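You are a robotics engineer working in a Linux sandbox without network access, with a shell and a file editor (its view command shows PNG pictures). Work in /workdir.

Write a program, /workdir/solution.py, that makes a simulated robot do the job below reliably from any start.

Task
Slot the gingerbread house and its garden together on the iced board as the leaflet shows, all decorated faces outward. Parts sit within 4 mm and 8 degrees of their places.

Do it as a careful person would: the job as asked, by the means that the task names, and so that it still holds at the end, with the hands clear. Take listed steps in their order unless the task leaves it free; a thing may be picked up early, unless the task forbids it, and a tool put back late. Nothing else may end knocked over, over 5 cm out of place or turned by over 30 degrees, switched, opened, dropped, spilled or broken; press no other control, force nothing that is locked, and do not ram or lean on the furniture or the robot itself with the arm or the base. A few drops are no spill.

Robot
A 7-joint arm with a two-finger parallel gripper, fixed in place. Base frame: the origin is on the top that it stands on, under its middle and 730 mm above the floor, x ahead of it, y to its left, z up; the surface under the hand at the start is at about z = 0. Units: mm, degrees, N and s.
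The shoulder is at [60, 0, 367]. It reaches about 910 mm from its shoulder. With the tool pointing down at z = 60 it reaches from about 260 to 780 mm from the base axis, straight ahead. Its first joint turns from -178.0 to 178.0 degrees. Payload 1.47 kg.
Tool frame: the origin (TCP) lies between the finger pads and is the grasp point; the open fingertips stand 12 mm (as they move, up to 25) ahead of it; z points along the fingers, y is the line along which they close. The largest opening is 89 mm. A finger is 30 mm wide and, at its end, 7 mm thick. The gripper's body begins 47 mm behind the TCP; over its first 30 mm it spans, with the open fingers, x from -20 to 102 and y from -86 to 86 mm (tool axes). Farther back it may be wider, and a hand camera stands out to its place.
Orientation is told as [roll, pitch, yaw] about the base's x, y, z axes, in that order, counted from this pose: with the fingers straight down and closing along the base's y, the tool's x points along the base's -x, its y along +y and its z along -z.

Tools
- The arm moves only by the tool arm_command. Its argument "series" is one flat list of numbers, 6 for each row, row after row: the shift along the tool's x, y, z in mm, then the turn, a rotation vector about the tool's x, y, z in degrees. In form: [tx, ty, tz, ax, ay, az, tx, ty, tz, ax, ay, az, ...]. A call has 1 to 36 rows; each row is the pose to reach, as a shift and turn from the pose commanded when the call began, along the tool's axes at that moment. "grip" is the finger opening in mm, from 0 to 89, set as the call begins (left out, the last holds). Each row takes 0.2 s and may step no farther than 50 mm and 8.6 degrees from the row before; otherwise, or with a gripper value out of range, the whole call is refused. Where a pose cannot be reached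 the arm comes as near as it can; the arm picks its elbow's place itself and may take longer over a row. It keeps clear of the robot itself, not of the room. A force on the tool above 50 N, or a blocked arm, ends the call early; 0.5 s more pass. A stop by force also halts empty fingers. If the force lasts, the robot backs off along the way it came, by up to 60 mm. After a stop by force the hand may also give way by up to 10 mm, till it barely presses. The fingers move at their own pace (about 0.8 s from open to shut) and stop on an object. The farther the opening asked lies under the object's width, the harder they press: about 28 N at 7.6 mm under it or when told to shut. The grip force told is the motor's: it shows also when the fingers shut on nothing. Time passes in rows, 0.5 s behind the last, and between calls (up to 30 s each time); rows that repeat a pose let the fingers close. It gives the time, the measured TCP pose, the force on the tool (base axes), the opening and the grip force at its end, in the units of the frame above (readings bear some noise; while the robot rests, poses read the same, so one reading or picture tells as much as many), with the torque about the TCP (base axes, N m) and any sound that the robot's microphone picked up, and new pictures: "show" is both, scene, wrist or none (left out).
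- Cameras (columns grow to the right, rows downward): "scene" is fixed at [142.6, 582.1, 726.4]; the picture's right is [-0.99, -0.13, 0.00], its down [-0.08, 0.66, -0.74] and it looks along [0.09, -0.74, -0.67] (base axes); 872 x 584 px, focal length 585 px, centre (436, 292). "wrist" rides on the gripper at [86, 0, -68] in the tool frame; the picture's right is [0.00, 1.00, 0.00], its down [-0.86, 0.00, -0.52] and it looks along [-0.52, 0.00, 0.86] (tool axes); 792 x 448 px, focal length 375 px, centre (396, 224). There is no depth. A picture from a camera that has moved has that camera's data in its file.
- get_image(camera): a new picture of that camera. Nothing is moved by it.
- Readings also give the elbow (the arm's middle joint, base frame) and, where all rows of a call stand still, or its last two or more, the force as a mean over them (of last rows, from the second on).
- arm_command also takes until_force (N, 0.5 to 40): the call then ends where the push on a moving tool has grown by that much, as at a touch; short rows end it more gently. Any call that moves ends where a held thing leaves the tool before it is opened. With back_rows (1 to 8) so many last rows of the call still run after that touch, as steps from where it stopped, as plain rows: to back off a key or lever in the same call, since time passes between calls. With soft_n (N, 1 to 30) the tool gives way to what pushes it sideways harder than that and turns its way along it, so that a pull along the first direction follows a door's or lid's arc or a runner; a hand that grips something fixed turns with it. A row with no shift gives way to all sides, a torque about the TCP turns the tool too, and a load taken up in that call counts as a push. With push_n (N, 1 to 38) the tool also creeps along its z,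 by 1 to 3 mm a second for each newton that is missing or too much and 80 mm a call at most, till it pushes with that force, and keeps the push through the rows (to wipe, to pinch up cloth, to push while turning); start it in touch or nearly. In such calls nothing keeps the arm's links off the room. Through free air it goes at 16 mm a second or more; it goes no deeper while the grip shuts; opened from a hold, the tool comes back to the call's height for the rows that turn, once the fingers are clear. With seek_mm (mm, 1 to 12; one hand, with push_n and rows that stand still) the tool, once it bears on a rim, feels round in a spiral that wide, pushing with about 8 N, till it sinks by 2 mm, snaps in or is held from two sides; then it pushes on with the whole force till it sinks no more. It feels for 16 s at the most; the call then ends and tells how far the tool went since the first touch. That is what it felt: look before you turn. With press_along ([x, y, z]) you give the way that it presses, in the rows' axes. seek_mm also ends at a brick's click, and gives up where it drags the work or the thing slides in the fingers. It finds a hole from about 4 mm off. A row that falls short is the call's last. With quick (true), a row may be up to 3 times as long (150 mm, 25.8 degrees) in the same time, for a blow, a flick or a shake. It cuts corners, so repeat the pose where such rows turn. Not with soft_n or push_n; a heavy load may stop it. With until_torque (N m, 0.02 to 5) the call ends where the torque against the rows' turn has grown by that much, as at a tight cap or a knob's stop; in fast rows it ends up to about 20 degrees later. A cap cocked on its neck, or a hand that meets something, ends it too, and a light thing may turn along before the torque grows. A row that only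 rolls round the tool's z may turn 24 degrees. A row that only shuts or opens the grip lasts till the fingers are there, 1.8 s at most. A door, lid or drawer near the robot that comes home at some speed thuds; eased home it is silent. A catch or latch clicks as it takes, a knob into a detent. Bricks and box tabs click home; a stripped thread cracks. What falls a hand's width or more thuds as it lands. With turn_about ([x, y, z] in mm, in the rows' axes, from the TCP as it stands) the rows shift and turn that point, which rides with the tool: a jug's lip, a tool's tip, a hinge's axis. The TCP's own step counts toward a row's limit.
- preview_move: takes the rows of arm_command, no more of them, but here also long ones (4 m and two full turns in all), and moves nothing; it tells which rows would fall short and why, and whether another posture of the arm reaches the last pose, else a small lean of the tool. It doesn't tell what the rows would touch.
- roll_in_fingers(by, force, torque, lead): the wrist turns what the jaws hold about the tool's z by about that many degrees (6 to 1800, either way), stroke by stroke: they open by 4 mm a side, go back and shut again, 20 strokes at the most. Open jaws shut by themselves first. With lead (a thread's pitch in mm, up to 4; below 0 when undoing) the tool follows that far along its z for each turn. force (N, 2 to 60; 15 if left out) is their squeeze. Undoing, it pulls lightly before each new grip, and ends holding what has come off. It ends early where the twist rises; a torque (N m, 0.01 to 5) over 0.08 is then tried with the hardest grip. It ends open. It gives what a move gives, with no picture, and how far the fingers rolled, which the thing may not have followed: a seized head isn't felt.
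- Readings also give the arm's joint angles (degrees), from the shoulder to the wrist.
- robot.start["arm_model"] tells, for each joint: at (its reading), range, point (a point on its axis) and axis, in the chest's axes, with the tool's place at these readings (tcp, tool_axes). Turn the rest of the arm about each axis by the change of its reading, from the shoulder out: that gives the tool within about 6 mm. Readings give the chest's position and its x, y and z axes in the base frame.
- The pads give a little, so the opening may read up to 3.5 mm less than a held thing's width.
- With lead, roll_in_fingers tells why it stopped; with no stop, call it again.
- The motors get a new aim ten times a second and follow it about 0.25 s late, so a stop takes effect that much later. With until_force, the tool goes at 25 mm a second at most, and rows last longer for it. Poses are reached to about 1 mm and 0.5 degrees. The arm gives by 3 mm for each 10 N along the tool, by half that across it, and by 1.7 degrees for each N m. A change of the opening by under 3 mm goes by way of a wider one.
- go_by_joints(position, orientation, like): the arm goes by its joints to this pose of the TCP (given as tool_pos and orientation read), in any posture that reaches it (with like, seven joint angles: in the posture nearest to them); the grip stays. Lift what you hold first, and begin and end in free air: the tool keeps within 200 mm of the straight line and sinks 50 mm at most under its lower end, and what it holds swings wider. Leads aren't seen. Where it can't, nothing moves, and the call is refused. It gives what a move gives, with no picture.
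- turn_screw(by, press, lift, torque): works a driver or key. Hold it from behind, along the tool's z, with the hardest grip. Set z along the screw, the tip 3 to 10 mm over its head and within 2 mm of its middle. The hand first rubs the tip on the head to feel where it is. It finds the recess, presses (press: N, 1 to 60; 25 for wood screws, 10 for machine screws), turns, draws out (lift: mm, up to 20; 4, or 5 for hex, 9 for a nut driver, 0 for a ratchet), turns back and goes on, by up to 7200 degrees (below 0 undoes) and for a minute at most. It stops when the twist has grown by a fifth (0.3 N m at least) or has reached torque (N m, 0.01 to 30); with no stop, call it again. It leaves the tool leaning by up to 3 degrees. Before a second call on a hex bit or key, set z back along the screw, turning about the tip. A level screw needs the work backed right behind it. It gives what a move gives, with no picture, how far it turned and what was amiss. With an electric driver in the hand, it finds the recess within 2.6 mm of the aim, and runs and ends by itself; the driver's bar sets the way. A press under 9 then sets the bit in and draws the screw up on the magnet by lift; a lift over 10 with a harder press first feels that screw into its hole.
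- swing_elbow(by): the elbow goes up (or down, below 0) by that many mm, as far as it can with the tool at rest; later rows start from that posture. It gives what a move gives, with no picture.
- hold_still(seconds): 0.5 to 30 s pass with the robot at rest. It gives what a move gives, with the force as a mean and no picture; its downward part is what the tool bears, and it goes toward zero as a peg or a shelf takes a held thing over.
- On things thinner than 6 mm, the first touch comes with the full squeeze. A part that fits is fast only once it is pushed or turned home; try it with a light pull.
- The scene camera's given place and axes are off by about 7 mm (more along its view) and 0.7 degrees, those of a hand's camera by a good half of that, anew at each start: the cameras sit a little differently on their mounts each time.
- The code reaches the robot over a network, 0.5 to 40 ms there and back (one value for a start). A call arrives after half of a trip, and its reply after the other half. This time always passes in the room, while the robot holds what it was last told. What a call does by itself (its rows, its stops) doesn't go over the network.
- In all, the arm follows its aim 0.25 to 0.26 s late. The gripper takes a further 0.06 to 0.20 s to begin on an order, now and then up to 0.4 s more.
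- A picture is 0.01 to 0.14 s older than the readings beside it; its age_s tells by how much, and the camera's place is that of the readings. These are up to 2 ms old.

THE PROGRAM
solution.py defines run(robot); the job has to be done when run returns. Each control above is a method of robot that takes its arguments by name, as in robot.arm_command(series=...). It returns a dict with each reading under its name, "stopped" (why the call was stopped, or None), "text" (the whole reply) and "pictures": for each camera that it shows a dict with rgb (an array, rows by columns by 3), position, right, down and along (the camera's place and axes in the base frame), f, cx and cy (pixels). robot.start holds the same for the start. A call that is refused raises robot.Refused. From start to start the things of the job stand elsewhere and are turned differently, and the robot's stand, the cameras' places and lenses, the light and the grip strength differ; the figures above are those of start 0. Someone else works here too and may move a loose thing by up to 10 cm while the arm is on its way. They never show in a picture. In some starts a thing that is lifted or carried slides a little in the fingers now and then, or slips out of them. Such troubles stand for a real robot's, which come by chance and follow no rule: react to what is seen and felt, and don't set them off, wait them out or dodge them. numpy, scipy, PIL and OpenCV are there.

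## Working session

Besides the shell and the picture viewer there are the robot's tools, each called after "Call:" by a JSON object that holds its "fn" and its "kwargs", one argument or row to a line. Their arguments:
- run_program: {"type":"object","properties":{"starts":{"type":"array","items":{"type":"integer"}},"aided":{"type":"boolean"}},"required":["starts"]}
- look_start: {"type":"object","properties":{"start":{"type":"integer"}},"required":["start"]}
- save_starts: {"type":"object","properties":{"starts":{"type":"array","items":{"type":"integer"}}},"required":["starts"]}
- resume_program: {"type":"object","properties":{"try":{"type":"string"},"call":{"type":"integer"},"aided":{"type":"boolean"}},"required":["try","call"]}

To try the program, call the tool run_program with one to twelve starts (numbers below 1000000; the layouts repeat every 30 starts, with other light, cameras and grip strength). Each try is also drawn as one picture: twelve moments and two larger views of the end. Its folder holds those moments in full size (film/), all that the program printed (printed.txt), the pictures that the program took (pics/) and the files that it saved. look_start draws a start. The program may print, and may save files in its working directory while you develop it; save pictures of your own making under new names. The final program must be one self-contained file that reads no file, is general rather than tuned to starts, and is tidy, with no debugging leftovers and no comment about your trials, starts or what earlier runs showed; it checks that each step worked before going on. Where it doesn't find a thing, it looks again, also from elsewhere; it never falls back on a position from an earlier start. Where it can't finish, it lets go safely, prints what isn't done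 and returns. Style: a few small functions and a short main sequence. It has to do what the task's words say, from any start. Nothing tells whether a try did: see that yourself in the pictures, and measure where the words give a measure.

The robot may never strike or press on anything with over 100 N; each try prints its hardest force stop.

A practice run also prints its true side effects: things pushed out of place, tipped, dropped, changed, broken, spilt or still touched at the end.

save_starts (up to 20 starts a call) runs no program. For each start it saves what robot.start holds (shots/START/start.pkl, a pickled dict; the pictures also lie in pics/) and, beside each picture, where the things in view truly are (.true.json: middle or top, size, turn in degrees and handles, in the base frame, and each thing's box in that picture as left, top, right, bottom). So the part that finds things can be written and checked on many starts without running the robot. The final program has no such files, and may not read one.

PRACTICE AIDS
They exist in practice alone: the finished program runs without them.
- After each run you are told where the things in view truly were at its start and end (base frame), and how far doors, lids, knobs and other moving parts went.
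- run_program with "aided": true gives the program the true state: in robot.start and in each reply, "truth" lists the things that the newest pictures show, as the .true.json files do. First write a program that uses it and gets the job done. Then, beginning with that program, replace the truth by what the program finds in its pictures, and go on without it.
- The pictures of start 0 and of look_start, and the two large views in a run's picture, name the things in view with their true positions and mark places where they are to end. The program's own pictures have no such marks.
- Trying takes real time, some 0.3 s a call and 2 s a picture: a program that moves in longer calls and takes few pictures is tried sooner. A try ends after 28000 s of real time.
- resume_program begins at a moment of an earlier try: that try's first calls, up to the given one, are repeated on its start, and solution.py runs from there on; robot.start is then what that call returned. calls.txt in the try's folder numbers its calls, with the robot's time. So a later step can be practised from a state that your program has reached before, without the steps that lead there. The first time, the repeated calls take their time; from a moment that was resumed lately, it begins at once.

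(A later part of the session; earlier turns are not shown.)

```bash
cd /workdir && cat src/e_task.py
```

```text
# ---------------------------------------------------------------- the job

OFFSETS = np.mgrid[-6:6.1:0.3, -3:3.1:0.3].reshape(2, -1).T    # along and across a slot


def odds_around(offset):
    """How likely a slot that is expected at that offset is to be at each of the OFFSETS."""
    return (1 + norm((OFFSETS - offset) / [3, 2.2], axis=1) ** 2) ** -3


def overview(stand, yaw=180):
    """A pose from which the wrist camera takes in a whole stand."""
    offset = stand.place[:2, 3] - SHOULDER[:2]
    lean = np.clip((norm(offset) - 400) / 12, 0, 25) if yaw == 180 else 10
    radius = norm(offset) + (38 - 9 * lean) * (yaw == 180)
    return from_polar(heading(offset), np.clip(radius, 225, 640), 540, lean, 0, yaw)


class Builder:
    def __init__(self, robot):
        self.arm = Arm(robot)
        self.stands, self.parts = make_kit()
        self.board = self.stands[0]
        self.eyes = Eyes(self.stands, self.parts)
        self.held, self.hold = None, None    # the part in the fingers and its pose in the tool frame
        self.way_back = None                 # the stand and the plan by which to put it back

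    def sweep(self, azimuths):
        """Pictures of the table from high up, taken in these directions."""
        arm = self.arm
        arm.travel(from_polar(to_polar(arm.at)[0], RING, 647), 400)
        for azimuth in sorted(azimuths, reverse=bool(arm.at[1, 3] >= 0)):
            arm.swing_to([azimuth, 248, 647, 33, 0, 180])
            yield arm.look()

    def close_ups(self):
        """Pictures of each stand."""
        arm = self.arm
        arm.grip(THICKNESS + SLACK)
        for stand in sorted(self.stands, key=lambda s: norm(s.place[:2, 3] - arm.at[:2, 3])):
            for yaw in (90, 180, 270) if stand is self.board else (180,):
                arm.travel(overview(stand, yaw))
                yield arm.look()

    def survey(self):
        """Finds the board and the racks, and calibrates the wrist camera on them."""
        eyes, far = self.eyes, []
        for azimuths in (range(-66, 67, 44), range(-88, 89, 44)):
            far += self.sweep(azimuths)
            eyes.search_anew(far)
            near = list(self.close_ups())
            eyes.fit(far + near, self.stands, (14, 7, 3), calibrate=True)
            eyes.search_anew(near)    # only from near by is it certain which way round a rack stands
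            eyes.fit(far + near, self.stands, (3, 2.5), calibrate=True)
            log("survey", to_twist(eyes.mount), [eyes.agreement(near, s) for s in self.stands])
            if all(eyes.agreement(near, stand) > 0.55 for stand in self.stands):
                return
        raise Failure("the board and the two racks are not all to be seen")

    def look(self):
        """A picture in which a held part does not count as scenery."""
        view = self.arm.look()
        if self.held:
            view.hidden.append((self.held.solid, self.arm.at @ self.hold, -np.inf))
        return view

    def find_again(self, stand, height=CRUISE):
        """Finds a stand near its last place, from up to three sides."""
        views, before = [], stand.place
        for yaw in (180, 90, 270):
            self.arm.travel(raised(overview(stand, yaw), height), height)
            views.append(self.look())
            self.eyes.search(views, stand)
            self.eyes.fit(views, [stand], (3, 2.5))
            log("  find again", stand.name, self.eyes.agreement(views, stand), to_twist(inv(before) @ stand.place)[[0, 1, 5]])
            if self.eyes.agreement(views, stand) > 0.62:
                return
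            stand.place = before
        raise Trouble(f"the {stand.name} is not to be found")

    def hover(self, stand, tool, height=CRUISE, step=BRISK):
        """Takes the tool to a pose on a stand, and gives the picture by which it has corrected the stand's place.

        Before it goes down, it looks whether the stand is still there.
        """
        arm = self.arm
        for share in (0.5, 0.35, 0.35):
            target, there = stand.place @ tool, True
            if apart(arm.at, target) > 20:
                if not arm.travel(raised(target, height), height, step):
                    raise Trouble(f"the arm did not get over the {stand.name}")
                view = self.look()
                log("  high", stand.name, self.eyes.covers(view, stand), self.eyes.agreement([view], stand, within=4))
                there = not self.eyes.covers(view, stand) or self.eyes.agreement([view], stand, within=4) > 0.25
            if there:
                if not arm.follow([target], step):
                    raise Trouble(f"the arm did not get down to the {stand.name}")
                view = self.look()
                if not self.eyes.covers(view, stand) or self.eyes.correct(view, stand, share):
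                    return view
            self.find_again(stand, height)
        raise Trouble(f"the {stand.name} is not seen from above")

    def stage(self, stand):
        """Waits between that stand and the board, in a posture from which both are easy to reach."""
        azimuth = np.mean([heading(s.place[:2, 3] - SHOULDER[:2]) for s in (stand, self.board)])
        self.arm.travel(from_polar(azimuth, RING, CRUISE + WRIST))

    def can_follow(self, plan, source, stand):
        """Whether the arm reaches all of a plan with a little to spare, also after a roof has drooped."""
        grasps = [plan.grasp] + [inv(drooped(inv(plan.grasp), 15))] * plan.hooked
        taking = [source @ p @ plan.grasp for p in (pose(z=100), pose(), *plan.way_out)]
        putting = [p @ grasp for grasp in grasps for p in plan.way_in] + list(plan.way_off)
        return (self.arm.reaches([pose(-3) @ stand.place @ plan.seat @ p for p in putting], plan.height)
                and self.arm.reaches([pose(-3) @ p for p in taking]))

    def choose(self, thing, source, stand, plans):
        """The best of the plans by which the arm can move a part or a stand from source; or None."""
        others = [p for p in self.parts if p is not thing]
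        for plan in ranked(plans, source, stand, others)[:40]:
            if (thing is stand or swings_clear(thing, plan, source, stand)) and self.can_follow(plan, source, stand):
                log(thing.name, "plan 0 lean", to_polar(plan.grasp)[3:5])
                return plan
        return None

    def pick(self, part, plan):
        arm, stand = self.arm, part.stand
        arm.grip(plan.opening)
        self.hover(stand, part.seat @ pose(z=100) @ plan.grasp)
        source = stand.place @ part.seat
        log("  there", part, source)
        target = source @ plan.grasp
        if not arm.straddle(target, plan.opening):
            raise Trouble(f"the fingers met something above the {part.name}")
        if not arm.pinch(THICKNESS, plan.force):
            raise Trouble(f"the fingers get no hold of the {part.name}")
        log("  grasp", to_twist(inv(target) @ arm.at), arm.reply["grip_force"])
        in_plane = to_twist(inv(arm.at) @ target) * [1, 0, 1, 0, 1, 0]
        self.held, self.hold = part, from_twist(in_plane) @ inv(plan.grasp)
        self.way_back = stand, undoing(plan, part.seat)
        part.stand = None
        if plan.hooked:
            shifts = np.arange(-3.5, 3.5, 0.1) * np.sign(plan.grasp[0, 3])
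            self.hold = self.eyes.roof_hold(arm.look(), arm.at, [self.hold @ pose(shift) for shift in shifts])
            log("  shift", part, arm.at @ self.hold)
        arm.follow([source @ p @ inv(self.hold) for p in plan.way_out], 5)
        self.check_hold(plan, plan.hooked and arm.look())

    def still_holds(self):
        """Whether a part is in the fingers; one that has left them is next looked for where it came from."""
        if self.held and self.arm.squeeze() < 1:
            self.held.stand, self.held = self.way_back[0], None
        return bool(self.held)

    def check_hold(self, plan, view):
        """Makes sure that the part is still in the fingers, and by the view that a roof has not slid far."""
        name = self.held.name
        if not self.still_holds():
            raise Trouble(f"the {name} has slipped out of the fingers")
        if plan.hooked:
            turn, slide = self.eyes.roof_slip(view, self.arm.at, plan.grasp)
            log("  slip", turn, slide)
            if abs(turn) > 30 or abs(slide) > 18:
                raise Trouble(f"the {name} has slid in the fingers")

    def feel_in(self, tools, across):
        """Slides the held part home along these poses of the tool, or comes back to the first.

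        The pinch is too light to force a chamfer, so where the part catches, it backs off and tries again
        at the likeliest offset, along the two axes given, that is left.
        """
        arm, tools = self.arm, spaced(tools, 0.7)
        first = deepest = caught = 0
        odds = odds_around([0, 0])
        while caught < 25:
            offset = OFFSETS[odds.argmax()]
            path = [shifted(tool, across @ offset) for tool in tools]
            arm.follow([path[first]], 5, until_force=3)
            arm.follow(path[first + 1:], until_force=2)
            reached = arm.nearest(path)
            tried = (apply(arm.at, [0, 0, 60]) - apply(tools[reached], [0, 0, 60])) @ across
            log("  feel", tried, reached, len(path))
            if reached >= len(path) - 5:
                return True
            if reached > deepest + 5:
                deepest, odds, caught = reached, odds_around(offset), 0
            odds *= 1 - 0.55 * np.exp(-norm(OFFSETS - tried, axis=1) ** 2)
            first, caught = max(reached - 5, 0), caught + 1
            arm.follow([path[first]])
        arm.follow(path[first::-1])
        return False

    def hook(self, tools):
        """Gets a roof's far hole over its tab. A roof that rests on top of the tab prises at the fingers."""
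        arm = self.arm
        arm.follow(tools[:1], 5, until_force=3)
        free = arm.squeeze(3)
        caught = arm.follow(tools[1:], 1.2, until_force=3) and arm.squeeze(3) < free + 0.8
        log("  hook", caught, free, arm.reply["grip_force"])
        return caught

    def try_seat(self, stand, plan, along):
        """One go at seating the held part, so far along its slot, begun with a look from above."""
        arm, seat = self.arm, plan.seat @ pose(along)
        view = self.hover(stand, seat @ plan.way_in[0] @ inv(self.hold), plan.height, plan.step)
        log("  held", self.held, arm.at @ self.hold, arm.reply["grip_force"])
        self.check_hold(plan, view)
        if plan.hooked:
            self.hold = self.eyes.roof_hold(view, arm.at, [drooped(self.hold, a) for a in np.arange(25, -25, -0.1)])
            log("  droop", self.held, arm.at @ self.hold, to_twist(self.hold @ plan.grasp)[4])
        # A roof is aimed a little high: its far corner meets the ridge, which guides it down to its place.
        place, hold = stand.place @ seat, drooped(self.hold, 2.2 * plan.hooked)
        tools = [place @ p @ inv(hold) for p in plan.way_in]
        if plan.hooked:
            seated = self.hook(tools[1:4]) and self.feel_in(tools[4:], place[:3, [2, 0]])
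        else:
            seated = self.feel_in(tools[1:], place[:3, :2])
        if not seated:
            way = spaced(tools, 4)
            arm.follow(way[arm.nearest(way)::-1])
        return seated

    def insert(self, stand, plan):
        alongs = (0, 1.6, -1.6, 0, 3, -3) if plan.hooked else (0, 0, 4, -4, 0)
        if not any(self.try_seat(stand, plan, along) for along in alongs):
            raise Trouble(f"the {self.held.name} does not go in")
        self.release(stand, plan)

    def stand_back(self, rack, plan):
        """Stands a hanging roof back in its slot. It may have slid, so its lowest corner feels the way."""
        arm, end = self.arm, np.sign(plan.grasp[0, 3])
        view = self.hover(rack, plan.seat @ plan.way_out[-1] @ plan.grasp, plan.height, plan.step)
        turn, slide = self.eyes.roof_slip(view, arm.at, plan.grasp)
        seat, grasp = rack.place @ plan.seat, pose(z=slide) @ plan.grasp
        self.hold = drooped(inv(grasp), turn)
        above = max((seat @ tilted(end, tilt + turn / 2, 90, 30) @ inv(self.hold) for tilt in (52, 44, 36, 62)),
                    key=lambda tool: min(ease(tool), 10))
        arm.follow([above, shifted(above, 12 * seat[:3, 1])], 5)
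        arm.follow([shifted(arm.aim, [0, 0, -35])], 1, until_force=2)
        on_rim = shifted(above, [0, 0, arm.at[2, 3] - above[2, 3]])
        log("  rim", turn, slide, arm.at[2, 3] - above[2, 3] + 18)
        arm.rise(6)
        if not self.feel_in([shifted(on_rim, [0, 0, z]) for z in (5, -10)], seat[:3, :2]):
            raise Trouble(f"the {self.held.name} does not go back into its slot")
        arm.follow([seat @ tilted(end, *stage) @ grasp for stage in ((28, 98), (17, 100), (12, 45))], 5)
        arm.follow([seat @ tilted(end, 8, -20) @ grasp], 1.5, until_force=2.5)
        short = (inv(seat) @ arm.at @ inv(grasp) - tilted(end, 8, 1.7))[0, 3]
        log("  end", short * end, arm.reply["contact_force"])
        arm.follow([seat @ pose(short) @ tilted(end, 3, -1) @ grasp], 1.5, until_force=3)
        log("  down", arm.reply["stopped"], arm.reply["contact_force"])
        self.release(rack, plan)

    def release(self, stand, plan):
        """Lets go of the seated part and takes the hand away."""
        arm, part = self.arm, self.held
        arm.grip(THICKNESS + SLACK - 2)
        part.stand, part.seat, self.held = stand, plan.seat, None
        arm.follow([stand.place @ plan.seat @ p for p in plan.way_off], 5, until_force=4)
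        arm.rise(40, 10)
        arm.rise(60)
        self.confirm(part)

    def confirm(self, part):
        """Checks that a part is seen where it was put, if need be from elsewhere too."""
        for yaw in (None, 180, 90, 270):
            if yaw:
                self.arm.travel(overview(part.stand, yaw) @ pose(60))
                self.arm.grip(70)
            view = self.look()
            log("  placed", part, part.stand.place @ part.seat, self.eyes.shows(view, part))
            if self.eyes.shows(view, part):
                return
        part.stand = None
        raise Failure(f"the {part.name} is not seen where it was put")

    def nudge(self, stand, x, distance):
        """Slides a stand away from the arm, by about that distance at that x."""
        arm = self.arm
        self.stage(stand)
        plan = self.choose(stand, stand.place, stand, nudge_plans(stand, x, distance))
        if not plan or stand.slid + plan.seat[1, 3] > 45:
            raise Trouble(f"the {stand.name} is too near the arm, and cannot be slid back")
        arm.grip(plan.opening)
        self.hover(stand, pose(z=100) @ plan.grasp)
        before, along_finger = stand.place, [pose(0, -0.18 * z, z) for z in (13, 0)]
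        if self.feel_in([stand.place @ p @ plan.grasp for p in along_finger], stand.place[:3, :2]):
            grasp = inv(stand.place) @ arm.aim
            arm.follow([stand.place @ plan.seat @ pose(y=2) @ grasp], 2, until_force=20)
            log("  pushed", distance, arm.reply["contact_force"], arm.reply["grip_width"], arm.reply["grip_force"])
            stand.place = arm.at @ inv(grasp) @ pose(y=-2)
            arm.follow([stand.place @ p @ grasp for p in along_finger[::-1]], 2)
        arm.rise(80)
        self.find_again(stand)
        stand.slid += (inv(before) @ stand.place)[1, 3]

    def make_room(self, parts):
        """Slides the board back till the hand fits between the arm's plinth and these parts' places."""
        for _ in range(6):
            lack, x = max((crowding(part, self.board.place @ part.goal), part.goal[0, 3]) for part in parts)
            log("room", lack, x)
            if lack < 1:
                return
            self.nudge(self.board, x, lack + 7)
        raise Trouble("the board stays too near the arm")

    def roof_plan(self, roof):
        """A plan for a roof, which is first stood the other way round in its rack where the arm needs that."""
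        rack = roof.stand
        seats = [roof.seat] + [pose(0, y, 6, yaw=yaw) for y in (19.5, roof.seat[1, 3]) for yaw in (180, 0)]
        self.stage(rack)
        for end in (1, -1):    # the end toward the board first: nothing unknown stands there
            options = [(seat, hooking_plan(roof, end * round(seat[0, 0]))) for seat in seats]
            for seat, plan in sorted(options, key=lambda option: awkward(option[1], self.board)):
                if not self.choose(roof, rack.place @ seat, self.board, [plan]):
                    continue
                if seat is roof.seat:
                    return plan
                detour = self.choose(roof, rack.place @ roof.seat, rack, upright_plans(roof, [seat], 12))
                if detour:
                    self.pick(roof, detour)
                    self.insert(rack, detour)
                    return plan
        raise Trouble(f"the arm does not reach the {roof.name} and its place")

    def upright_plan(self, part):
        """A plan for any other part, whose rack is first slid back where the arm needs that."""
        rack, seats = part.stand, [part.goal] + [part.goal @ HALF_TURN] * part.two_faced
        for _ in range(4):
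            self.stage(rack)
            source = rack.place @ part.seat
            plan = self.choose(part, source, self.board, upright_plans(part, seats, part.travel))
            if plan:
                return plan
            self.nudge(rack, part.seat[0, 3], max(crowding(part, source), 8) + 4)
        raise Trouble(f"the arm does not reach the {part.name} and its place")

    def fit_in(self, part):
        plan = self.roof_plan(part) if part.outline is ROOF else self.upright_plan(part)
        self.pick(part, plan)
        self.insert(self.board, plan)

    def let_go(self):
        """Frees the hand: a held part goes back into its rack, or failing that is set down where it touches."""
        arm = self.arm
        if self.still_holds():
            rack, plan = self.way_back
            with suppress(Trouble):
                return self.stand_back(rack, plan) if plan.hooked else self.insert(rack, plan)
        part, self.held = self.held, None
        if part:
            arm.follow([shifted(arm.aim, [0, 0, FINGERTIP + 25 - arm.aim[2, 3]])], 2, until_force=2.5)
        arm.grip(max(THICKNESS + SLACK, min(arm.reply["grip_width"], 89)))
        arm.rise(80, 10)
        if part:
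            raise Failure(f"the {part.name} has had to be set down")

    def persist(self, step, *arguments):
        """Does a step; where it goes wrong, frees the hand and does it again."""
        for _ in range(2):
            try:
                return step(*arguments)
            except Trouble as trouble:
                print(f"Trying again: {trouble}")
                self.let_go()
        return step(*arguments)


def run(robot):
    builder = Builder(robot)
    house, garden, front = builder.parts[:8], builder.parts[8:], builder.parts[12:]
    try:
        builder.survey()
        for part in house:
            builder.persist(builder.fit_in, part)
        builder.persist(builder.make_room, front)
        for part in garden:
            builder.persist(builder.fit_in, part)
        builder.find_again(builder.board)
    except Failure as failure:
        print(f"Not finished: {failure}.")
        with suppress(Failure):
            builder.let_go()
    for part in builder.parts:
        if part.stand is not builder.board:
            print(f"Not done: the {part.name}")
```

```bash
cd /workdir && cat src/a_model.py src/d_plan.py
```

```text
"""Slots the gingerbread house and its garden together on the iced board.

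Lengths are in mm and angles in degrees. A pose is a 4 x 4 matrix.
"""
from contextlib import suppress
from dataclasses import dataclass, replace

import cv2
import numpy as np
from scipy.optimize import least_squares
from scipy.spatial.transform import Rotation

inv = np.linalg.inv
norm = np.linalg.norm


# ---------------------------------------------------------------- geometry

def pose(x=0.0, y=0.0, z=0.0, roll=0.0, pitch=0.0, yaw=0.0):
    m = np.eye(4)
    m[:3, :3] = Rotation.from_euler("xyz", [roll, pitch, yaw], degrees=True).as_matrix()
    m[:3, 3] = x, y, z
    return m


def apply(m, points):
    return np.asarray(points, float) @ m[:3, :3].T + m[:3, 3]


def to_twist(m):
    """Shift and rotation vector of a pose."""
    return np.r_[m[:3, 3], Rotation.from_matrix(m[:3, :3]).as_rotvec(degrees=True)]


def from_twist(twist):
    m = np.eye(4)
    m[:3, :3] = Rotation.from_rotvec(twist[3:], degrees=True).as_matrix()
    m[:3, 3] = twist[:3]
    return m


def apart(a, b):
    """How far apart two poses are, with a degree counted as a millimetre."""
    return norm(to_twist(inv(a) @ b))


def shifted(m, shift):
    """The pose moved along the base axes."""
    return pose(*shift) @ m


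def heading(vector):
    return np.degrees(np.arctan2(vector[1], vector[0]))


# ---------------------------------------------------------------- the kit

GREY, WOOD, BISCUIT, UNKNOWN = range(4)
THICKNESS = 8.0


def mirrored(*half):
    return np.array(list(half) + [(-x, z) for x, z in reversed(half)], float)


def tab(half_width):
    return (half_width - 1.5, 0), (half_width, 1.5), (half_width, 11)


def notches(depth):
    return (39, 0), (40.5, 1.5), (40.5, depth), (49.5, depth), (49.5, 1.5), (51, 0)


# A biscuit's frame: x across it, z up from its lowest point, the decorated face toward -y.
WALL = mirrored(*tab(30), (65, 11), (65, 71), (51, 71), (49.5, 69.5), (49.5, 41), (40.5, 41),
                (40.5, 69.5), (39, 71))
GABLE = mirrored(*notches(30), (65, 0), (65, 55), (43, 77), (50, 84.5), (50, 88), (38.5, 99.5),
                 (35, 99.5), (28, 92), (6, 114), (4.5, 112.5), (4.5, 102))
RIDGE = mirrored(*notches(12), (75, 0), (75, 60), (6, 60), (4.5, 58.5), (4.5, 52))
ROOF = mirrored((75, 0), (75, 100))
CHIMNEY = mirrored((4.5, 24), (4.5, 12.5), (17, 0), (18, 0), (18, 51), (21, 51), (21, 60))
FORKED = mirrored(*tab(15), (28, 11), (28, 15), (16, 39.5), (22.5, 39.5), (22.5, 41), (12, 64),
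                  (17, 64), (17, 66), (11.5, 78), (9, 79), (6, 79), (4.5, 77.5), (4.5, 45.5))
POINTED = mirrored((4.5, 36), (4.5, 1.5), (6, 0), (28, 0), (28, 4), (16, 28.5), (22.5, 28.5),
                   (22.5, 30), (12, 53), (16.5, 53), (16.5, 55), (2, 90))
FENCE = mirrored(*tab(20), (30, 11), (30, 37), (23, 46), (15.3, 37), (7.6, 46), (0.1, 37))
MAN = mirrored(*tab(12), (15, 12), (16.5, 17), (15, 23), (12, 27), (12, 31), (10, 31), (10, 42),
               (20, 44), (25, 47), (25.5, 51), (23, 55), (17, 56.5), (7, 56), (10, 59),
               (11.5, 65), (10, 71), (6, 75), (2, 76))
SNOWMAN = mirrored(*tab(12), (14, 11), (18, 17), (20, 24), (18, 33), (14, 39), (9, 43), (12, 48),
                   (13, 54), (11, 60), (10, 62), (14.5, 62), (14.5, 66), (9.5, 66), (9.5, 78))


class Solid:
    """An outline in the x-z plane, thickened along y, with points sampled along its edges."""

    def __init__(self, kind, outline, thickness=THICKNESS, place=np.eye(4)):
        self.kind = kind
        faces = [np.insert(outline, 1, side * thickness / 2, axis=1) for side in (-1, 1)]
        self.faces = apply(place, faces)
        starts = np.vstack([*self.faces, self.faces[0]])
        spans = np.vstack([*np.roll(self.faces, -1, axis=1), self.faces[1]]) - starts
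        counts = (norm(spans, axis=1) / 2.5).astype(int)
        shares = np.concatenate([(np.arange(n) + 0.5) / n for n in counts if n])
        spans = np.repeat(spans, counts, axis=0)
        self.points = np.repeat(starts, counts, axis=0) + spans * shares[:, None]
        self.tangents = spans / norm(spans, axis=1, keepdims=True)


def slab(half_x, half_y, bottom, top, radius):
    """A flat grey block with rounded corners."""
    turns = np.radians([quarter + a for quarter in (0, 90, 180, 270) for a in (0, 30, 60, 90)])
    centres = np.repeat([(1, 1), (-1, 1), (-1, -1), (1, -1)], 4, axis=0) * [half_x - radius, half_y - radius]
    outline = centres + radius * np.c_[np.cos(turns), np.sin(turns)]
    return Solid(GREY, outline, top - bottom, pose(z=(top + bottom) / 2, roll=90))


@dataclass(eq=False)
class Stand:
    """The board or a rack."""
    name: str
    slabs: list
    top: float
    handle: tuple       # it can be slid by a fingertip in a slot at this (x, y), or at (-x, y)
    slots: tuple = ()   # those that help to find it, as (x, y, yaw, length)
    place: np.ndarray = None
    slid: float = 0.0   # how far the arm has slid its middle


@dataclass(eq=False)
class Part:
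    name: str
    outline: np.ndarray
    stand: Stand        # what it stands on, None while it is held
    seat: np.ndarray    # its pose on that stand
    goal: np.ndarray    # its pose on the board
    depth: float        # how far the fingertips reach down over it
    travel: float       # how far it slides from the first touch to its place
    two_faced: bool = False

    def __post_init__(self):
        self.solid = Solid(BISCUIT, self.outline)
        self.height = self.outline[:, 1].max()


def make_kit():
    """The stands, and the parts in the leaflet's order."""
    slots = [(side * x, y, yaw, length) for side in (-1, 1) for x, y, yaw, length in
             ((45, 30, 90, 61), (122, 30, 0, 31), (115, -82.4, 0, 41), (42, -82.4, 0, 25))]
    board = Stand("board", [slab(165, 117.5, 0, 3.2, 3), slab(157.6, 110.2, 3, 17.7, 10)], 19, (122, 30), slots)
    large = Stand("large rack", [slab(87.3, 112.3, 0, 17.9, 6)], 18, (45, 97.5))
    small = Stand("small rack", [slab(124.2, 89.9, 0, 17.9, 6)], 18, (55, 72))
    roof = pose(80, 0, 64.7, roll=-45, yaw=90)
    parts = [
        Part("left wall", WALL, large, pose(0, -97.5, 7), pose(-45, 30, 8, yaw=-90), 18, 11),
        Part("right wall", WALL, large, pose(0, -58.5, 7), pose(45, 30, 8, yaw=90), 18, 11),
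        Part("window gable", GABLE, large, pose(0, 97.5, 6), pose(0, 75, 19, yaw=180), 32, 60),
        Part("door gable", GABLE, large, pose(0, 58.5, 6), pose(0, -15, 19), 32, 60),
        Part("ridge", RIDGE, small, pose(0, 72, 6), pose(0, 30, 107, yaw=90), 20, 24, True),
        Part("right roof", ROOF, large, pose(0, 19.5, 6), pose(y=30) @ roof, 20, 13),
        Part("left roof", ROOF, large, pose(0, -19.5, 6), pose(y=30, yaw=180) @ roof, 20, 13),
        Part("chimney", CHIMNEY, small, pose(85, -72, 6), pose(0, 30, 135), 16, 32, True),
        Part("left forked tree", FORKED, small, pose(85, 24, 7), pose(-122, 30, 8), 25, 11, True),
        Part("right forked tree", FORKED, small, pose(85, -24, 7), pose(122, 30, 8), 25, 11, True),
        Part("left pointed tree", POINTED, small, pose(-85, 24, 6), pose(-122, 30, 19, yaw=90), 20, 68, True),
        Part("right pointed tree", POINTED, small, pose(0, 24, 6), pose(122, 30, 19, yaw=90), 20, 68, True),
        Part("left fence", FENCE, small, pose(-85, -72, 7), pose(-115, -82.4, 8), 16, 11, True),
        Part("right fence", FENCE, small, pose(0, -72, 7), pose(115, -82.4, 8), 16, 11, True),
        Part("gingerbread man", MAN, small, pose(-85, -24, 6), pose(-42, -82.4, 8), 22, 11),
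        Part("snowman", SNOWMAN, small, pose(0, -24, 6), pose(42, -82.4, 8), 22, 11),
    ]
    return [board, large, small], parts


# ---------------------------------------------------------------- planning a transfer

# The shut hand as boxes in the tool frame: x from, x to, half its y, z from, z to.
HAND = np.array([(-15, 15, 7, -18, 25), (-11, 11, 14, -18, 15), (-10, 10, 25, -47, -18), (-10, 10, 38, -47, -27),
                 (-10, 10, 53, -60, -33), (-20, 20, 48, -77, -47), (-37, 37, 48, -160, -77),
                 (-62, 105, 13, -120, -82), (65, 105, 38, -100, -47), (-48, 48, 41, -290, -160)], float)
PLINTH = slab(145, 178, 60, 110, 10).points + [-7, 68, 0]
HALF_TURN = pose(yaw=180)


@dataclass
class Plan:
    grasp: np.ndarray           # the tool's pose in the part's frame
    seat: np.ndarray            # where the part goes
    way_out: list               # the part's poses against its old seat
    way_in: list                # and against its new one, from hovering to seated
    way_off: tuple = ()         # the opened tool's poses in the part's frame, before it rises
    cost: float = 0.0
    force: float = 2.9
    height: float = CRUISE
    step: float = BRISK
    opening: float = THICKNESS + SLACK
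    hooked: bool = False


def upright_plans(part, seats, travel):
    """Ways to take a part by its top and to lower it into one of the seats."""
    ways = [pose(z=16)], [pose(z=travel + 50), pose(z=travel + 3), pose(z=-1)]
    for seat in seats:
        for side in (0, 180):
            for lean in range(-50, 51, 5):
                tip = pose(z=part.height - part.depth, pitch=lean)
                camera_low = max(0, lean * (1 if side else -1) - 10)
                yield Plan(tip @ pose(z=FINGERTIP, yaw=side) @ FINGERS_DOWN, seat, *ways,
                           cost=0.1 * abs(lean) + 0.3 * camera_low)


def tilted(end, tilt, slide, lift=0.0):
    """A roof's pose against its seat with that end raised, and the far corner slid toward that end and lifted."""
    return pose(end * (slide - 75), 0, lift, pitch=-end * tilt) @ pose(end * 75)


def hooking_plan(part, end):
    """The way to lay a roof on the house, held by the overhang at one end (1 or -1 along its x).

    A pinch so far off the middle cannot hold it upright. So it is pivoted on its far corner till it hangs,
    and brought in flatter than the gables till its far hole rests on its tab.
    """
    grasp = pose(yaw=90 - 90 * end) @ pose(66, 0, 48, pitch=33) @ pose(z=FINGERTIP) @ FINGERS_DOWN
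    way_out = [tilted(end, *stage) for stage in ((2, 0.1), (5.5, 0.8), (10, 15), (18, 45), (26, 70), (34, 92),
                                                 (42, 112), (50, 130), (54, 130, 16), (62, 225, 110))]
    hole = pose(-49 * end, 4, 69)
    way_in = [hole @ pose(0, -gap, up, roll=-flatter, yaw=-raised_end * end) @ inv(hole)
              for flatter, raised_end, gap, up in
              ((16, 8, 75, 20), (14, 8, 17, 1.5), (11, 8, 9, 1), (7, 8, 4, 0.3), (0, 7.5, 2.5, 0.3),
               (0, 0, -0.7, 0.5))]
    way_off = grasp @ pose(z=-52), pose(0, -18, 4) @ grasp @ pose(z=-52), way_in[0] @ grasp
    return Plan(grasp, part.goal, way_out, way_in, way_off, force=4.2, height=455, step=13, hooked=True)


def undoing(plan, seat):
    """The plan that puts a part back into the seat from which that plan has taken it."""
    return replace(plan, seat=seat, way_in=[pose(z=66), pose(z=16), pose()], way_off=())


def nudge_plans(stand, x, distance):
    """Ways to slide a stand back by that distance at that x, with the corner of one finger pad in a slot.

    The hand is rolled so that the other finger stays above the stand, which turns about a point off its other end.
    """
    end = 1 if x > 0 else -1
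    motion = pose(-150 * end, yaw=end * np.degrees(distance / (abs(x) + 150))) @ pose(150 * end)
    slot = pose(end * stand.handle[0], stand.handle[1] + 0.7, stand.top - 8, roll=10)
    for side in (0, 180):
        for lean in (-35, -25, 25, 35):
            corner = slot @ pose(7 * np.sign(lean), pitch=lean)
            yield Plan(corner @ pose(-15 * np.sign(lean), 28.5, 22.7, yaw=side) @ FINGERS_DOWN, motion,
                       [], [pose(z=60), pose()], cost=0.1 * abs(lean), opening=50)


def crowding(part, place):
    """By how much a part at that place is too near the arm's plinth for the hand."""
    x, y, z = apply(place, [0, 0, part.height - part.depth])
    return 234 - 0.8 * min(z, 62) - x if -135 < y < 272 else 0.0


def clearance(tool, opening, points):
    """The gap between the hand and the nearest of the points."""
    x, y, z = apply(inv(tool), points).T[:, :, None]
    gaps = np.array([np.maximum(HAND[:, 0] - x, x - HAND[:, 1]), abs(y) - HAND[:, 2] - opening / 2,
                     np.maximum(HAND[:, 3] - z, z - HAND[:, 4])])
    return (norm(np.maximum(gaps, 0), axis=0) + np.minimum(gaps.max(axis=0), 0)).min()


def swings_clear(part, plan, source, stand):
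    """Whether the carried part keeps off the arm's own column."""
    start, target = source @ plan.way_out[-1], stand.place @ plan.seat @ plan.way_in[0]
    forms = stops(start @ plan.grasp, target @ plan.grasp, plan.height)
    return all(norm(apply(tool @ inv(plan.grasp), part.solid.points[::4])[:, :2] - SHOULDER[:2], axis=1).min() > 110
               for a, b in zip(forms, forms[1:]) for tool in arc(a, b))


def ease(tool):
    """How far a pose lies inside the arm's reach, roughly in mm."""
    _, radius, height, _, roll, yaw = to_polar(tool)
    return min((radius - 195) / 2, (710 - np.hypot(radius, min(height - SHOULDER[2], 0) or
                                                   height + 110 - SHOULDER[2])) / 2, 170 - abs(yaw + roll / 2 - 180))


def awkward(plan, stand):
    """Whether the arm is nearly folded up or stretched out where the plan ends."""
    return not 270 < to_polar(stand.place @ plan.seat @ plan.way_in[0] @ plan.grasp)[1] < 610


def ranked(plans, source, stand, others):
    """The plans in which the hand meets none of the other parts, those with the most room at both ends first."""
    points = np.vstack([apply(p.stand.place @ p.seat, p.solid.points[::2]) for p in others])
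    scored = []
    for plan in plans:
        tools = source @ plan.grasp, stand.place @ plan.seat @ plan.grasp
        gap, plinth_gap = (min(clearance(tool, plan.opening, cloud) for tool in tools) for cloud in (points, PLINTH))
        if gap > 0:
            scored.append((min(15, 3 * gap, 3 * plinth_gap, *map(ease, tools)) - plan.cost, plan))
    return [plan for _, plan in sorted(scored, key=lambda entry: -entry[0])]
```

```bash
cd /workdir && cat src/b_vision.py; cat src/z_dev.py; cat src/x_back2.py
```

```text
# ---------------------------------------------------------------- seeing

def finger(side, opening):
    outline = np.array([(-2, 28), (10, 28), (11, 18), (18, 17), (22, -12), (45, -30), (-2, -30)])
    return Solid(UNKNOWN, (outline + [opening / 2, 0]) * [side, 1], 36, pose(yaw=90))


def drooped(hold, angle):
    """A part's pose in the tool frame after it has turned between the fingertips."""
    return pose(z=23, pitch=-angle) @ pose(z=-23) @ hold


def sample(image, pixels, outside=np.nan, how=cv2.INTER_LINEAR):
    """The image at a two-dimensional array of pixels."""
    return cv2.remap(image, pixels.astype(np.float32), None, how, borderValue=outside)


class View:
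    """A picture, reduced to its warmth: low on icing and racks, higher on wood, highest on biscuit."""
    FINE = 3

    def __init__(self, picture, hidden=()):
        self.rgb = np.asarray(picture["rgb"], np.float32)
        red, green, blue = np.log(self.rgb + 6).transpose(2, 0, 1)
        self.warmth = red - blue + 3 * np.maximum(green - red - 0.15, 0)
        self.brightness = green
        self.camera = np.eye(4)
        self.camera[:3] = np.transpose([picture[k] for k in ("right", "down", "along", "position")])
        self.focal, self.centre = picture["f"], np.array([picture["cx"], picture["cy"]]) - 0.5
        self.hidden = list(hidden)

    def project(self, points, place, mount):
        seen = apply(inv(self.camera @ mount) @ place, points)
        return self.centre + self.focal * seen[..., :2] / np.maximum(seen[..., 2:], 5)

    def render(self, solids, mount):
        """The class that each pixel would show, on a finer grid; solids are (solid, place, floor)."""
        image = np.full(np.array(self.warmth.shape) * self.FINE, WOOD, np.uint8)
        for solid, place, floor in sorted([*solids, *self.hidden], key=lambda s: s[0].kind):
            faces = np.maximum(apply(place, solid.faces), [-np.inf, -np.inf, floor])
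            near, far = np.round(self.project(faces, np.eye(4), mount) * self.FINE * 8).astype(np.int32)
            sides = np.stack([near, far, np.roll(far, 1, 0), np.roll(near, 1, 0)], axis=1)
            for polygon in (near, far, *sides):
                cv2.fillPoly(image, [polygon], solid.kind, shift=3)
        return image

    def classes(self, image, pixels):
        return sample(image, pixels * self.FINE, UNKNOWN, cv2.INTER_NEAREST)

    def match(self, solids, place, image, mount, reach):
        """Finds the silhouette of the solids within so many pixels of where it is expected.

        Gives the points (in the frame of place), the normals and the pixels where they were found,
        and how many were looked for.
        """
        points, tangents, kinds = [], [], []
        for solid, at, floor in solids:
            clear = apply(at, solid.points)[:, 2] > floor + 2
            points.append(apply(inv(place) @ at, solid.points[clear]))
            tangents.append(solid.tangents[clear] @ (inv(place) @ at)[:3, :3].T)
            kinds.append(np.full(clear.sum(), solid.kind))
        points, tangents, kinds = map(np.concatenate, (points, tangents, kinds))
        pixels = self.project(points, place, mount)
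        normals = (self.project(points + tangents, place, mount) - pixels) @ [[0, 1], [-1, 0]]
        normals /= norm(normals, axis=1, keepdims=True) + 1e-9
        steps = np.array([-3, -0.5, 0.5, 3])[:, None]
        a, b, c, d = self.classes(image, pixels[:, None] + normals[:, None] * steps).T.astype(int)
        edge = (a == b) & (c == d) & (b != c) & (np.maximum(b, c) < UNKNOWN) & ((b == kinds) | (c == kinds))
        points, pixels, normals = points[edge], pixels[edge], (normals * np.sign(c - b)[:, None])[edge]
        if not edge.any():
            return points, normals, pixels, 0
        steps = np.arange(-reach - 1.5, reach + 1.6, 0.5)
        profile = sample(self.warmth, pixels[:, None] + normals[:, None] * steps[:, None])
        rise = np.nan_to_num(profile[:, 6:] - profile[:, :-6]) * (1 - 0.4 * (steps[3:-3] / reach) ** 2)
        pixels = pixels + normals * steps[3 + rise.argmax(axis=1), None]
        offset = self.halfway(pixels, normals)
        found = (rise.max(axis=1) > 0.2) & (abs(offset) < 1.5)
        return points[found], normals[found], (pixels + normals * offset[:, None])[found], len(found)

    def halfway(self, pixels, normals):
        """How far along each normal the colour is halfway between that of the two sides."""
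        steps = np.linspace(-3, 3, 13)
        colours = sample(self.rgb, pixels[:, None] + normals[:, None] * steps[:, None], [np.nan] * 3)
        first, last = colours[:, :2].mean(axis=1), colours[:, -2:].mean(axis=1)
        shares = np.einsum("nkc,nc->nk", colours[:, 2:-2] - first[:, None], last - first)
        shares /= ((last - first) ** 2).sum(axis=1, keepdims=True) + 1
        return (0.5 - np.clip(shares, 0, 1)).sum(axis=1) * 0.5

    def border(self, pixels, side):
        """The columns at which the colour of these pixels ends, to their left (-1) or right (1)."""
        def colours(steps):
            return np.log(sample(self.rgb, pixels[:, None] + np.outer(steps, [side, 0]), [np.nan] * 3) + 20)

        steps, normals = np.arange(6, 32, 0.5), np.tile([side, 0.0], (len(pixels), 1))
        inner = colours(np.arange(-4, 5)).mean(axis=1, keepdims=True)
        first = (norm(colours(steps) - inner, axis=2) > 0.3).argmax(axis=1)
        ends = pixels + normals * steps[first, None]
        for _ in range(2):
            ends += normals * np.nan_to_num(self.halfway(ends, normals))[:, None]
        return np.where(first > 0, ends[:, 0], np.nan)


def solids_on(stand, parts):
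    """What a stand and its parts add to a picture, as View.render takes it."""
    return ([(solid, stand.place, -np.inf) for solid in stand.slabs]
            + [(p.solid, stand.place @ p.seat, stand.top) for p in parts if p.stand is stand])


def probes(stand, parts):
    """Points on and around a stand, by what they should show and by their height."""
    rim = stand.slabs[-1].points[::12, :2]
    inward = np.sign(rim) * (abs(rim) > abs(rim).max(axis=0) - 8)
    found = {("raised", stand.top): [rim - 7 * inward, rim * 0.6], ("table", 5): [rim + 16 * inward]}
    for x, y, yaw, length in stand.slots:
        along = np.outer(np.arange(4 - length / 2, length / 2, 6), [1, 0, 0])
        found.setdefault(("slot", stand.top), []).append(apply(pose(x, y, yaw=yaw), along)[:, :2])
    for part in (p for p in parts if p.stand is stand):
        points = apply(part.seat, part.solid.points[::2] * [0.7, 0, 1])
        for level in (40, 70, 100, 130):
            found.setdefault(("biscuit", level), []).append(points[abs(points[:, 2] - level) < 6, :2])
    return {key: np.vstack(points) for key, points in found.items()}


class Eyes:
    """Finds the stands in wrist pictures, and learns how that camera sits on its mount."""
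    CELL = 5.0
    GRID = np.mgrid[-150:850:CELL, -900:900:CELL].transpose(1, 2, 0)

    def __init__(self, stands, parts):
        self.stands, self.parts = stands, parts
        self.mount = np.eye(4)
        self.wood = None

    def scenery(self):
        return [s for stand in self.stands if stand.place is not None for s in solids_on(stand, self.parts)]

    def from_above(self, view, image, height):
        """An image that goes with the view, laid out on the grid at that height."""
        pixels = view.project(np.insert(self.GRID, 2, height, axis=2), np.eye(4), self.mount)
        return np.where(view.classes(view.render([], self.mount), pixels) == UNKNOWN, np.nan, sample(image, pixels))

    def evidence(self, views, kind, height):
        """A map of the table: above 0 where the views show that kind of thing, below where they don't."""
        maps = []
        for view in views:
            grey, biscuit = view.warmth < self.wood - 0.27, view.warmth > self.wood + 0.3
            dark = cv2.morphologyEx(view.brightness, cv2.MORPH_BLACKHAT, np.ones((25, 25))) > 0.3
            image = {"raised": 2.0 * (grey | biscuit) - 1, "table": 1 - 2.0 * grey - biscuit,
                     "slot": 2.0 * dark - 1, "biscuit": 2.0 * biscuit - 1}[kind]
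            maps.append(self.from_above(view, image.astype(np.float32), height))
        return np.nansum(maps, axis=0) / np.maximum(np.isfinite(maps).sum(axis=0), 1)

    def candidates(self, views, stand):
        """The three places that suit the stand best, with their scores; near its last place, if it has one."""
        points = probes(stand, self.parts)
        maps = {key: np.pad(self.evidence(views, *key), 50).astype(np.float32) for key in points}
        rows, columns = self.GRID.shape[:2]
        yaws, allowed = np.arange(0, 360, 4), True
        if stand.place is not None:
            yaws = heading(stand.place[:, 0]) + np.arange(-60, 61, 4)
            allowed = norm(self.GRID - stand.place[:2, 3], axis=2) < 170
        ranked = []
        for yaw in yaws:
            score = np.where(allowed, np.zeros((rows, columns)), -np.inf)
            for key, group in points.items():
                cells = np.round(group @ pose(yaw=yaw)[:2, :2].T / self.CELL).astype(int) + 50
                count = sum(len(others) for (kind, _), others in points.items() if kind == key[0])
                score += sum(maps[key][i:i + rows, j:j + columns] for i, j in cells) / count
            ranked.append((score.max(), pose(*self.GRID.reshape(-1, 2)[score.argmax()], yaw=yaw)))
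        best = []
        for score, place in sorted(ranked, key=lambda entry: -entry[0]):
            if all(apart(other, place) > 20 for _, other in best):
                best.append((score, place))
        return best[:3]

    def search(self, views, stand):
        """Puts the stand where the views show it best."""
        if self.wood is None:
            self.wood = np.nanmedian([self.from_above(v, v.warmth, 0)[50:130] for v in views])
        results = []
        for score, stand.place in self.candidates(views, stand):
            self.fit(views, [stand], (12, 6))
            results.append((score + 3 * self.agreement(views, stand, within=3), stand.place))
        stand.place = max(results, key=lambda entry: entry[0])[1]

    def search_anew(self, views):
        """Puts all stands where the views show them best, wherever they were thought to be."""
        for stand in self.stands:
            stand.place = None
            self.search(views, stand)

    def fit(self, views, stands, reaches, calibrate=False):
        """Lays the stands' silhouettes onto the views, searching ever closer around them."""
        def unpack(x):
            places = [s.place @ pose(*step[:2], yaw=step[2]) for s, step in zip(stands, x.reshape(-1, 3))]
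            return places, self.mount @ from_twist(x[-6:]) if calibrate else self.mount

        def misses(x):
            places, mount = unpack(x)
            return np.concatenate([((view.project(points, places[i], mount) - found) * normals).sum(axis=1)
                                   for view, i, (points, normals, found, _) in matches]
                                  + [0.1 * x, to_twist(mount) * np.repeat([0.1, 1.0], 3)])

        for reach in reaches:
            images = [view.render(self.scenery(), self.mount) for view in views]
            matches = [(view, i, view.match(solids_on(stand, self.parts), stand.place, image, self.mount, reach))
                       for view, image in zip(views, images) for i, stand in enumerate(stands)]
            result = least_squares(misses, np.zeros(3 * len(stands) + 6 * calibrate), loss="cauchy",
                                   f_scale=reach / 5, max_nfev=15)
            places, self.mount = unpack(result.x)
            for stand, place in zip(stands, places):
                stand.place = place

    def agreement(self, views, stand, solids=None, within=1.5):
        """The share of a stand's silhouette, or of that of some solids on it, that the views show."""
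        hits = sought = 0
        for view in views:
            points, normals, found, count = view.match(solids or solids_on(stand, self.parts), stand.place,
                                                       view.render(self.scenery(), self.mount), self.mount, 4)
            hits += (norm(view.project(points, stand.place, self.mount) - found, axis=1) < within).sum()
            sought += count
        return hits / max(sought, 20)

    def covers(self, view, stand):
        """Whether enough of the stand's place is in the view to judge by."""
        return (view.render(solids_on(stand, []), self.mount) == GREY).mean() > 0.04

    def correct(self, view, stand, share):
        """Corrects the stand's place, provided that the view then shows that share of its silhouette."""
        before = stand.place
        self.fit([view], [stand], (6, 3, 2.5))
        log("  sight", stand.name, self.agreement([view], stand), to_twist(inv(before) @ stand.place)[[0, 1, 5]])
        if self.agreement([view], stand) > share:
            return True
        stand.place = before
        return False

    def shows(self, view, part):
        """Whether the view shows a part where it is thought to stand."""
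        stand = part.stand
        return self.agreement([view], stand, [(part.solid, stand.place @ part.seat, stand.top)], 2.5) > 0.3

    def roof_hold(self, view, tool, holds):
        """Picks a held roof's pose in the tool frame by where its top edge ends in the view.

        From one of the poses to the next, that end moves outward by about 0.1 mm.
        """
        corner = [(76 * np.sign(inv(holds[0])[0, 3]), y, 100) for y in (-2, -1, 0, 1, 2)]
        pixels = view.project([apply(hold, corner) for hold in holds], tool, self.mount)
        colours = np.log(sample(view.rgb, pixels, [np.nan] * 3) + 20).mean(axis=1)
        steps = np.nan_to_num(norm(colours[10:] - colours[:-10], axis=1))
        if steps.max() < 0.2:
            return holds[len(holds) // 2]
        first = np.argmax(steps >= 0.2)
        return holds[first + steps[first:first + 15].argmax() + 5]

    def roof_slip(self, view, tool, grasp):
        """Roughly how far a roof has turned and slid down in that grasp, by how thick its edge looks."""
        def misfit(slip):
            x, _, z = apply(grasp @ drooped(np.eye(4), -slip[0]), edge).T
            return np.nansum(np.log1p(np.maximum(abs(x) - 75, z + slip[1] - 100) ** 2)) + 0.2 * norm(slip)

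        pixels = view.project(np.linspace([16, 0, -15], [84, 0, 15], 120), tool, self.mount)
        widths = view.border(pixels, 1) - view.border(pixels, -1)
        rays = np.insert(pixels - view.centre, 2, view.focal, axis=1)
        edge = apply(inv(tool) @ view.camera @ self.mount, rays * THICKNESS / widths[:, None])
        return min(((turn, slide) for turn in range(-30, 61, 2) for slide in range(-8, 39, 2)), key=misfit)


import pickle
_LOG=[]; _LOOKS=[]; _B=[]; _STATES=[]; _TRUTH=[None]
RESUME=None
def _fmt(a):
    if isinstance(a,(float,np.floating)): return '%.2f'%a
    if isinstance(a,(list,tuple,np.ndarray)): return '['+' '.join(_fmt(b) for b in a)+']'
    return str(a)
def _versus(part,at):
    c=apply(at,[0,0,part.height/2]); T=[t for t in _TRUTH[0] or [] if t['name']!='iced board' and abs(max(t['size'])-max(part.height,np.ptp(part.outline[:,0])))<12]
    if not T: return '-'
    t=min(T,key=lambda t:norm(t['centre']-c))
    if norm(t['centre']-c)>60: return '-'
    return 'true'+_fmt(np.round((t['centre']-c)@at[:3,:3],1)).replace('0 ',' ').replace('0]',']')+' yaw %.0f tilt %s'%((t['yaw']-heading(at[:,0])+90)%180-90,t['tilt'])
def log(*a):
    a=list(a); b=_B[0]
    if len(a)>2 and isinstance(a[1],Part):
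        a[1:3]=[_versus(a[1],a[2])]
    if a[0]=='    pinch':
        if 'pinch' in _LOG[-1]: _LOG[-1]+=' %.1f/%.1f'%tuple(a[1:]); return
        a=['  pinch %.1f/%.1f'%tuple(a[1:])]
    _LOG.append('%6.1f c%d #%d '%(b.arm.reply['clock'],b.arm.robot.calls,len(_LOOKS))+' '.join(map(_fmt,a)))
class _Robot:
    def __init__(self,robot): self.r=robot; self.start=robot.start; self.Refused=robot.Refused; self.calls=RESUME['calls'] if RESUME else 0
    def __getattr__(self,name):
        def f(**k):
            self.calls+=1
            try: r=getattr(self.r,name)(**k)
            except self.Refused as e:
                self.calls-=1; log('  REFUSED',name,str(e)[:150]); raise
            t=r.get('text','')
            if name=='preview_move':
                if 'short' in t: log('  PREVIEW',len(k['series'])//6,t[t.find('(row'):][:75])
                return r
            if r.get('pictures') and r.get('truth'): _TRUTH[0]=r['truth']
            if 'heard' in t: log('  HEARD',t[t.index('heard'):][:60].replace('\n',' '))
            if ('reach' in t or 'short' in t) and sum('SHORT' in l for l in _LOG[-12:])<2: log('  SHORT',name,r['joint angles'],t[max(t.find('reach'),t.find('short'))-60:][:160].replace('\n',' '))
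            elif r.get('stopped') and 'changed by' not in r['stopped']: log('  STOP',r['stopped'][:80],r['contact_force'])
            return r
        return f
_init=Builder.__init__
def _i(self,robot): _init(self,robot); _B.append(self)
Builder.__init__=_i
def _state(b):
    return dict(places=[s.place for s in b.stands],parts=[(b.stands.index(p.stand) if p.stand else None,p.seat) for p in b.parts],load=b.hold if b.held else None,mount=b.eyes.mount,wood=b.eyes.wood,calls=b.arm.robot.calls)
_look=Arm.look
def _l(self,*a,**k):
    v=_look(self,*a,**k); b=_B[0]
    _LOOKS.append(dict(_state(b),at=self.at,grip=self.reply['grip_width'],q=self.reply['joint angles'],pic={c:{k:x for k,x in p.items() if k!='rgb'} for c,p in self.reply['pictures'].items()},truth=self.reply.get('truth')))
    return v
Arm.look=_l
_survey=Builder.survey
def _s(b):
    if not RESUME: return _survey(b)
    for s,p in zip(b.stands,RESUME['places']): s.place=np.array(p)
    for p,(k,seat) in zip(b.parts,RESUME['parts']): p.stand=b.stands[k]; p.seat=np.array(seat)
    b.eyes.mount=np.array(RESUME['mount']); b.eyes.wood=RESUME['wood']; log('resumed')
Builder.survey=_s
_fit_in=Builder.fit_in
STOP_AT=99
def _f(b,part):
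    k=b.parts.index(part)
    if RESUME and k<RESUME['next']: return
    _STATES.append(dict(_state(b),next=k))
    if k>=STOP_AT: raise SystemExit
    return _fit_in(b,part)
Builder.fit_in=_f
_swing=Arm.swing_to
def _sw(self,form):
    r=_swing(self,form); b=_B[0]
    if b.held and b.way_back[1].step<BRISK:
        h=b.eyes.roof_hold(self.look(),self.at,[drooped(b.hold,a) for a in np.arange(25,-25,-0.1)])
        log('  leg',np.round(form).astype(int).tolist(),to_twist(h@inv(b.hold))[4],self.reply['grip_force'])
    return r
Arm.swing_to=_sw
_run=run
def run(robot):
    import time; t0=time.process_time()
    try: _run(_Robot(robot))
    except SystemExit: pass
    finally:
        open('log.txt','w').write('\n'.join(_LOG)+'\n'); pickle.dump(_LOOKS,open('looks.pkl','wb')); pickle.dump(_STATES,open('states.pkl','wb'))
        print('cpu %.0f'%(time.process_time()-t0),'clock',_B[0].arm.reply['clock'],'last:',_LOG[-1][:150] if _LOG else '')

_follow=Arm.follow; _FAULT=[None]
def _fo(self,path,step=BRISK,**k):
    b=_B[0]; f=_FAULT[0]
    if f and b.held and len(path)==10:
        _FAULT[0]=None; rack,plan=b.way_back; end=np.sign(plan.grasp[0,3]); src=rack.place@plan.seat
        if f[0]=='slid':
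            self.grip(12); _follow(self,[src@tilted(end,f[1],f[1]*.9)@plan.grasp],5); self.pinch(THICKNESS,4.2)
            return _follow(self,path[3:],step)
        if f[0]=='droop':
            _follow(self,path[:6],step)
            _follow(self,[path[5]@inv(drooped(np.eye(4),a)) for a in np.linspace(0,f[1],12)],5)
            _follow(self,[p@inv(drooped(np.eye(4),f[1])) for p in path[6:9]],step)
            return _follow(self,path[9:],step)
    return _follow(self,path,step,**k)
Arm.follow=_fo

STOP_AT=8
_pick=Builder.pick; _insert=Builder.insert; _DONE=set()
def _p(b,part,plan):
    if plan.hooked and part.name=='right roof' and 1 not in _DONE: _DONE.add(1); _FAULT[0]=('slid',[5,11,8,3][int(b.board.place[0,3]*100)%4]); log('FAULT',str(_FAULT[0]))
    _pick(b,part,plan)
def _ins(b,stand,plan):
    if plan.hooked and b.held.name=='left roof' and 2 not in _DONE:
        _DONE.add(2); b.hover(stand,plan.seat@plan.way_in[0]@inv(b.hold),plan.height,plan.step); log('FAULT back'); raise Trouble('test')
    _insert(b,stand,plan)
Builder.pick=_p; Builder.insert=_ins
```

```bash
cd /workdir && ls runs | tail -8; grep -n -m60 -vE 'pinch' runs/053_start28/log.txt | cut -c1-200 | head -70
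```

```text
052_start3
052_start8
053_start1
053_start12
053_start17
053_start24
053_start26
053_start28
1:  13.4 c10 #3   REFUSED go_by_joints it found no way there; nothing moved
2:  51.7 c40 #9 survey [2.15 0.12 3.07 0.65 0.20 -0.14] [0.88 0.72 0.91]
3:  59.9 c46 #9 left wall plan 0 lean [-0.00 0.00]
4:  64.7 c51 #10   high large rack True 0.92
5:  66.5 c53 #11   sight large rack 0.90 [0.47 0.15 0.03]
6:  66.5 c53 #11   there -
8:  76.9 c62 #11   grasp [0.53 1.02 1.30 0.10 0.10 -0.06] 3.40
9:  85.8 c69 #12   high board True 1.00
10:  87.8 c71 #13   sight board 0.93 [0.16 -0.47 0.16]
11:  87.8 c71 #13   held - 3.60
12:  93.9 c74 #13   feel [-1.17 0.43] 9 23
13:  96.6 c77 #13   feel [0.60 -0.61] 6 23
14: 100.4 c80 #13   feel [-0.04 0.79] 8 23
15: 104.1 c83 #13   feel [-0.79 -0.48] 8 23
16: 107.5 c86 #13   feel [0.26 0.88] 8 23
17: 111.0 c89 #13   feel [0.50 -0.81] 7 23
18: 114.5 c92 #13   feel [2.04 -0.36] 7 23
19: 118.1 c95 #13   feel [0.65 0.89] 8 23
20: 121.9 c98 #13   feel [-1.60 -0.76] 10 23
21: 125.1 c101 #13   feel [1.47 0.95] 9 23
22: 127.7 c104 #13   feel [-0.92 -1.67] 5 23
23: 132.4 c107 #13   feel [-1.75 0.63] 11 23
24: 135.5 c110 #13   feel [0.32 0.10] 9 23
25: 138.2 c113 #13   feel [1.20 -1.54] 6 23
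26: 142.4 c116 #13   feel [-1.55 1.54] 10 23
27: 146.0 c119 #13   feel [1.24 0.16] 10 23
28: 150.1 c122 #13   feel [-2.98 -0.52] 12 23
29: 153.3 c125 #13   feel [0.02 -0.52] 10 23
30: 156.6 c128 #13   feel [2.34 0.46] 10 23
31: 160.8 c131 #13   feel [0.37 1.57] 12 23
32: 164.1 c134 #13   feel [-0.21 -1.19] 11 23
33: 167.7 c137 #13   feel [-1.88 -0.36] 11 23
34: 171.0 c140 #13   feel [2.71 -1.07] 11 23
35: 173.3 c143 #13   feel [-0.73 1.51] 5 23
36: 178.0 c146 #13   feel [-2.46 1.05] 12 23
37: 185.7 c151 #14   sight board 0.99 [-0.15 0.23 0.02]
38: 185.7 c151 #14   held - 3.10
39: 192.3 c154 #14   feel [0.14 -0.24] 11 23
40: 195.5 c157 #14   feel [-0.95 0.49] 12 23
41: 198.8 c160 #14   feel [0.02 -0.15] 12 23
42: 202.0 c163 #14   feel [2.26 0.71] 11 23
43: 205.4 c166 #14   feel [1.65 0.33] 12 23
44: 208.9 c169 #14   feel [-2.39 -0.39] 12 23
45: 212.4 c172 #14   feel [1.36 0.74] 12 23
46: 215.7 c175 #14   feel [-1.28 -0.51] 12 23
47: 219.0 c178 #14   feel [0.05 0.47] 12 23
48: 222.6 c181 #14   feel [0.20 -1.04] 12 23
49: 225.9 c184 #14   feel [1.12 -0.67] 12 23
50: 229.2 c187 #14   feel [-0.23 1.87] 12 23
51: 232.7 c190 #14   feel [-1.36 -0.11] 12 23
52: 236.0 c193 #14   feel [-0.07 -0.73] 11 23
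53: 239.6 c196 #14   feel [-2.03 1.21] 12 23
54: 242.8 c199 #14   feel [0.65 1.07] 11 23
55: 245.9 c202 #14   feel [2.12 -0.41] 11 23
56: 249.2 c205 #14   feel [-0.91 -1.91] 11 23
57: 252.2 c208 #14   feel [1.61 -1.58] 10 23
58: 255.6 c211 #14   feel [-1.04 0.98] 10 23
59: 259.0 c214 #14   feel [-2.29 -0.68] 11 23
60: 262.5 c217 #14   feel [0.76 1.04] 10 23
61: 265.9 c220 #14   feel [0.92 -1.15] 9 23
```

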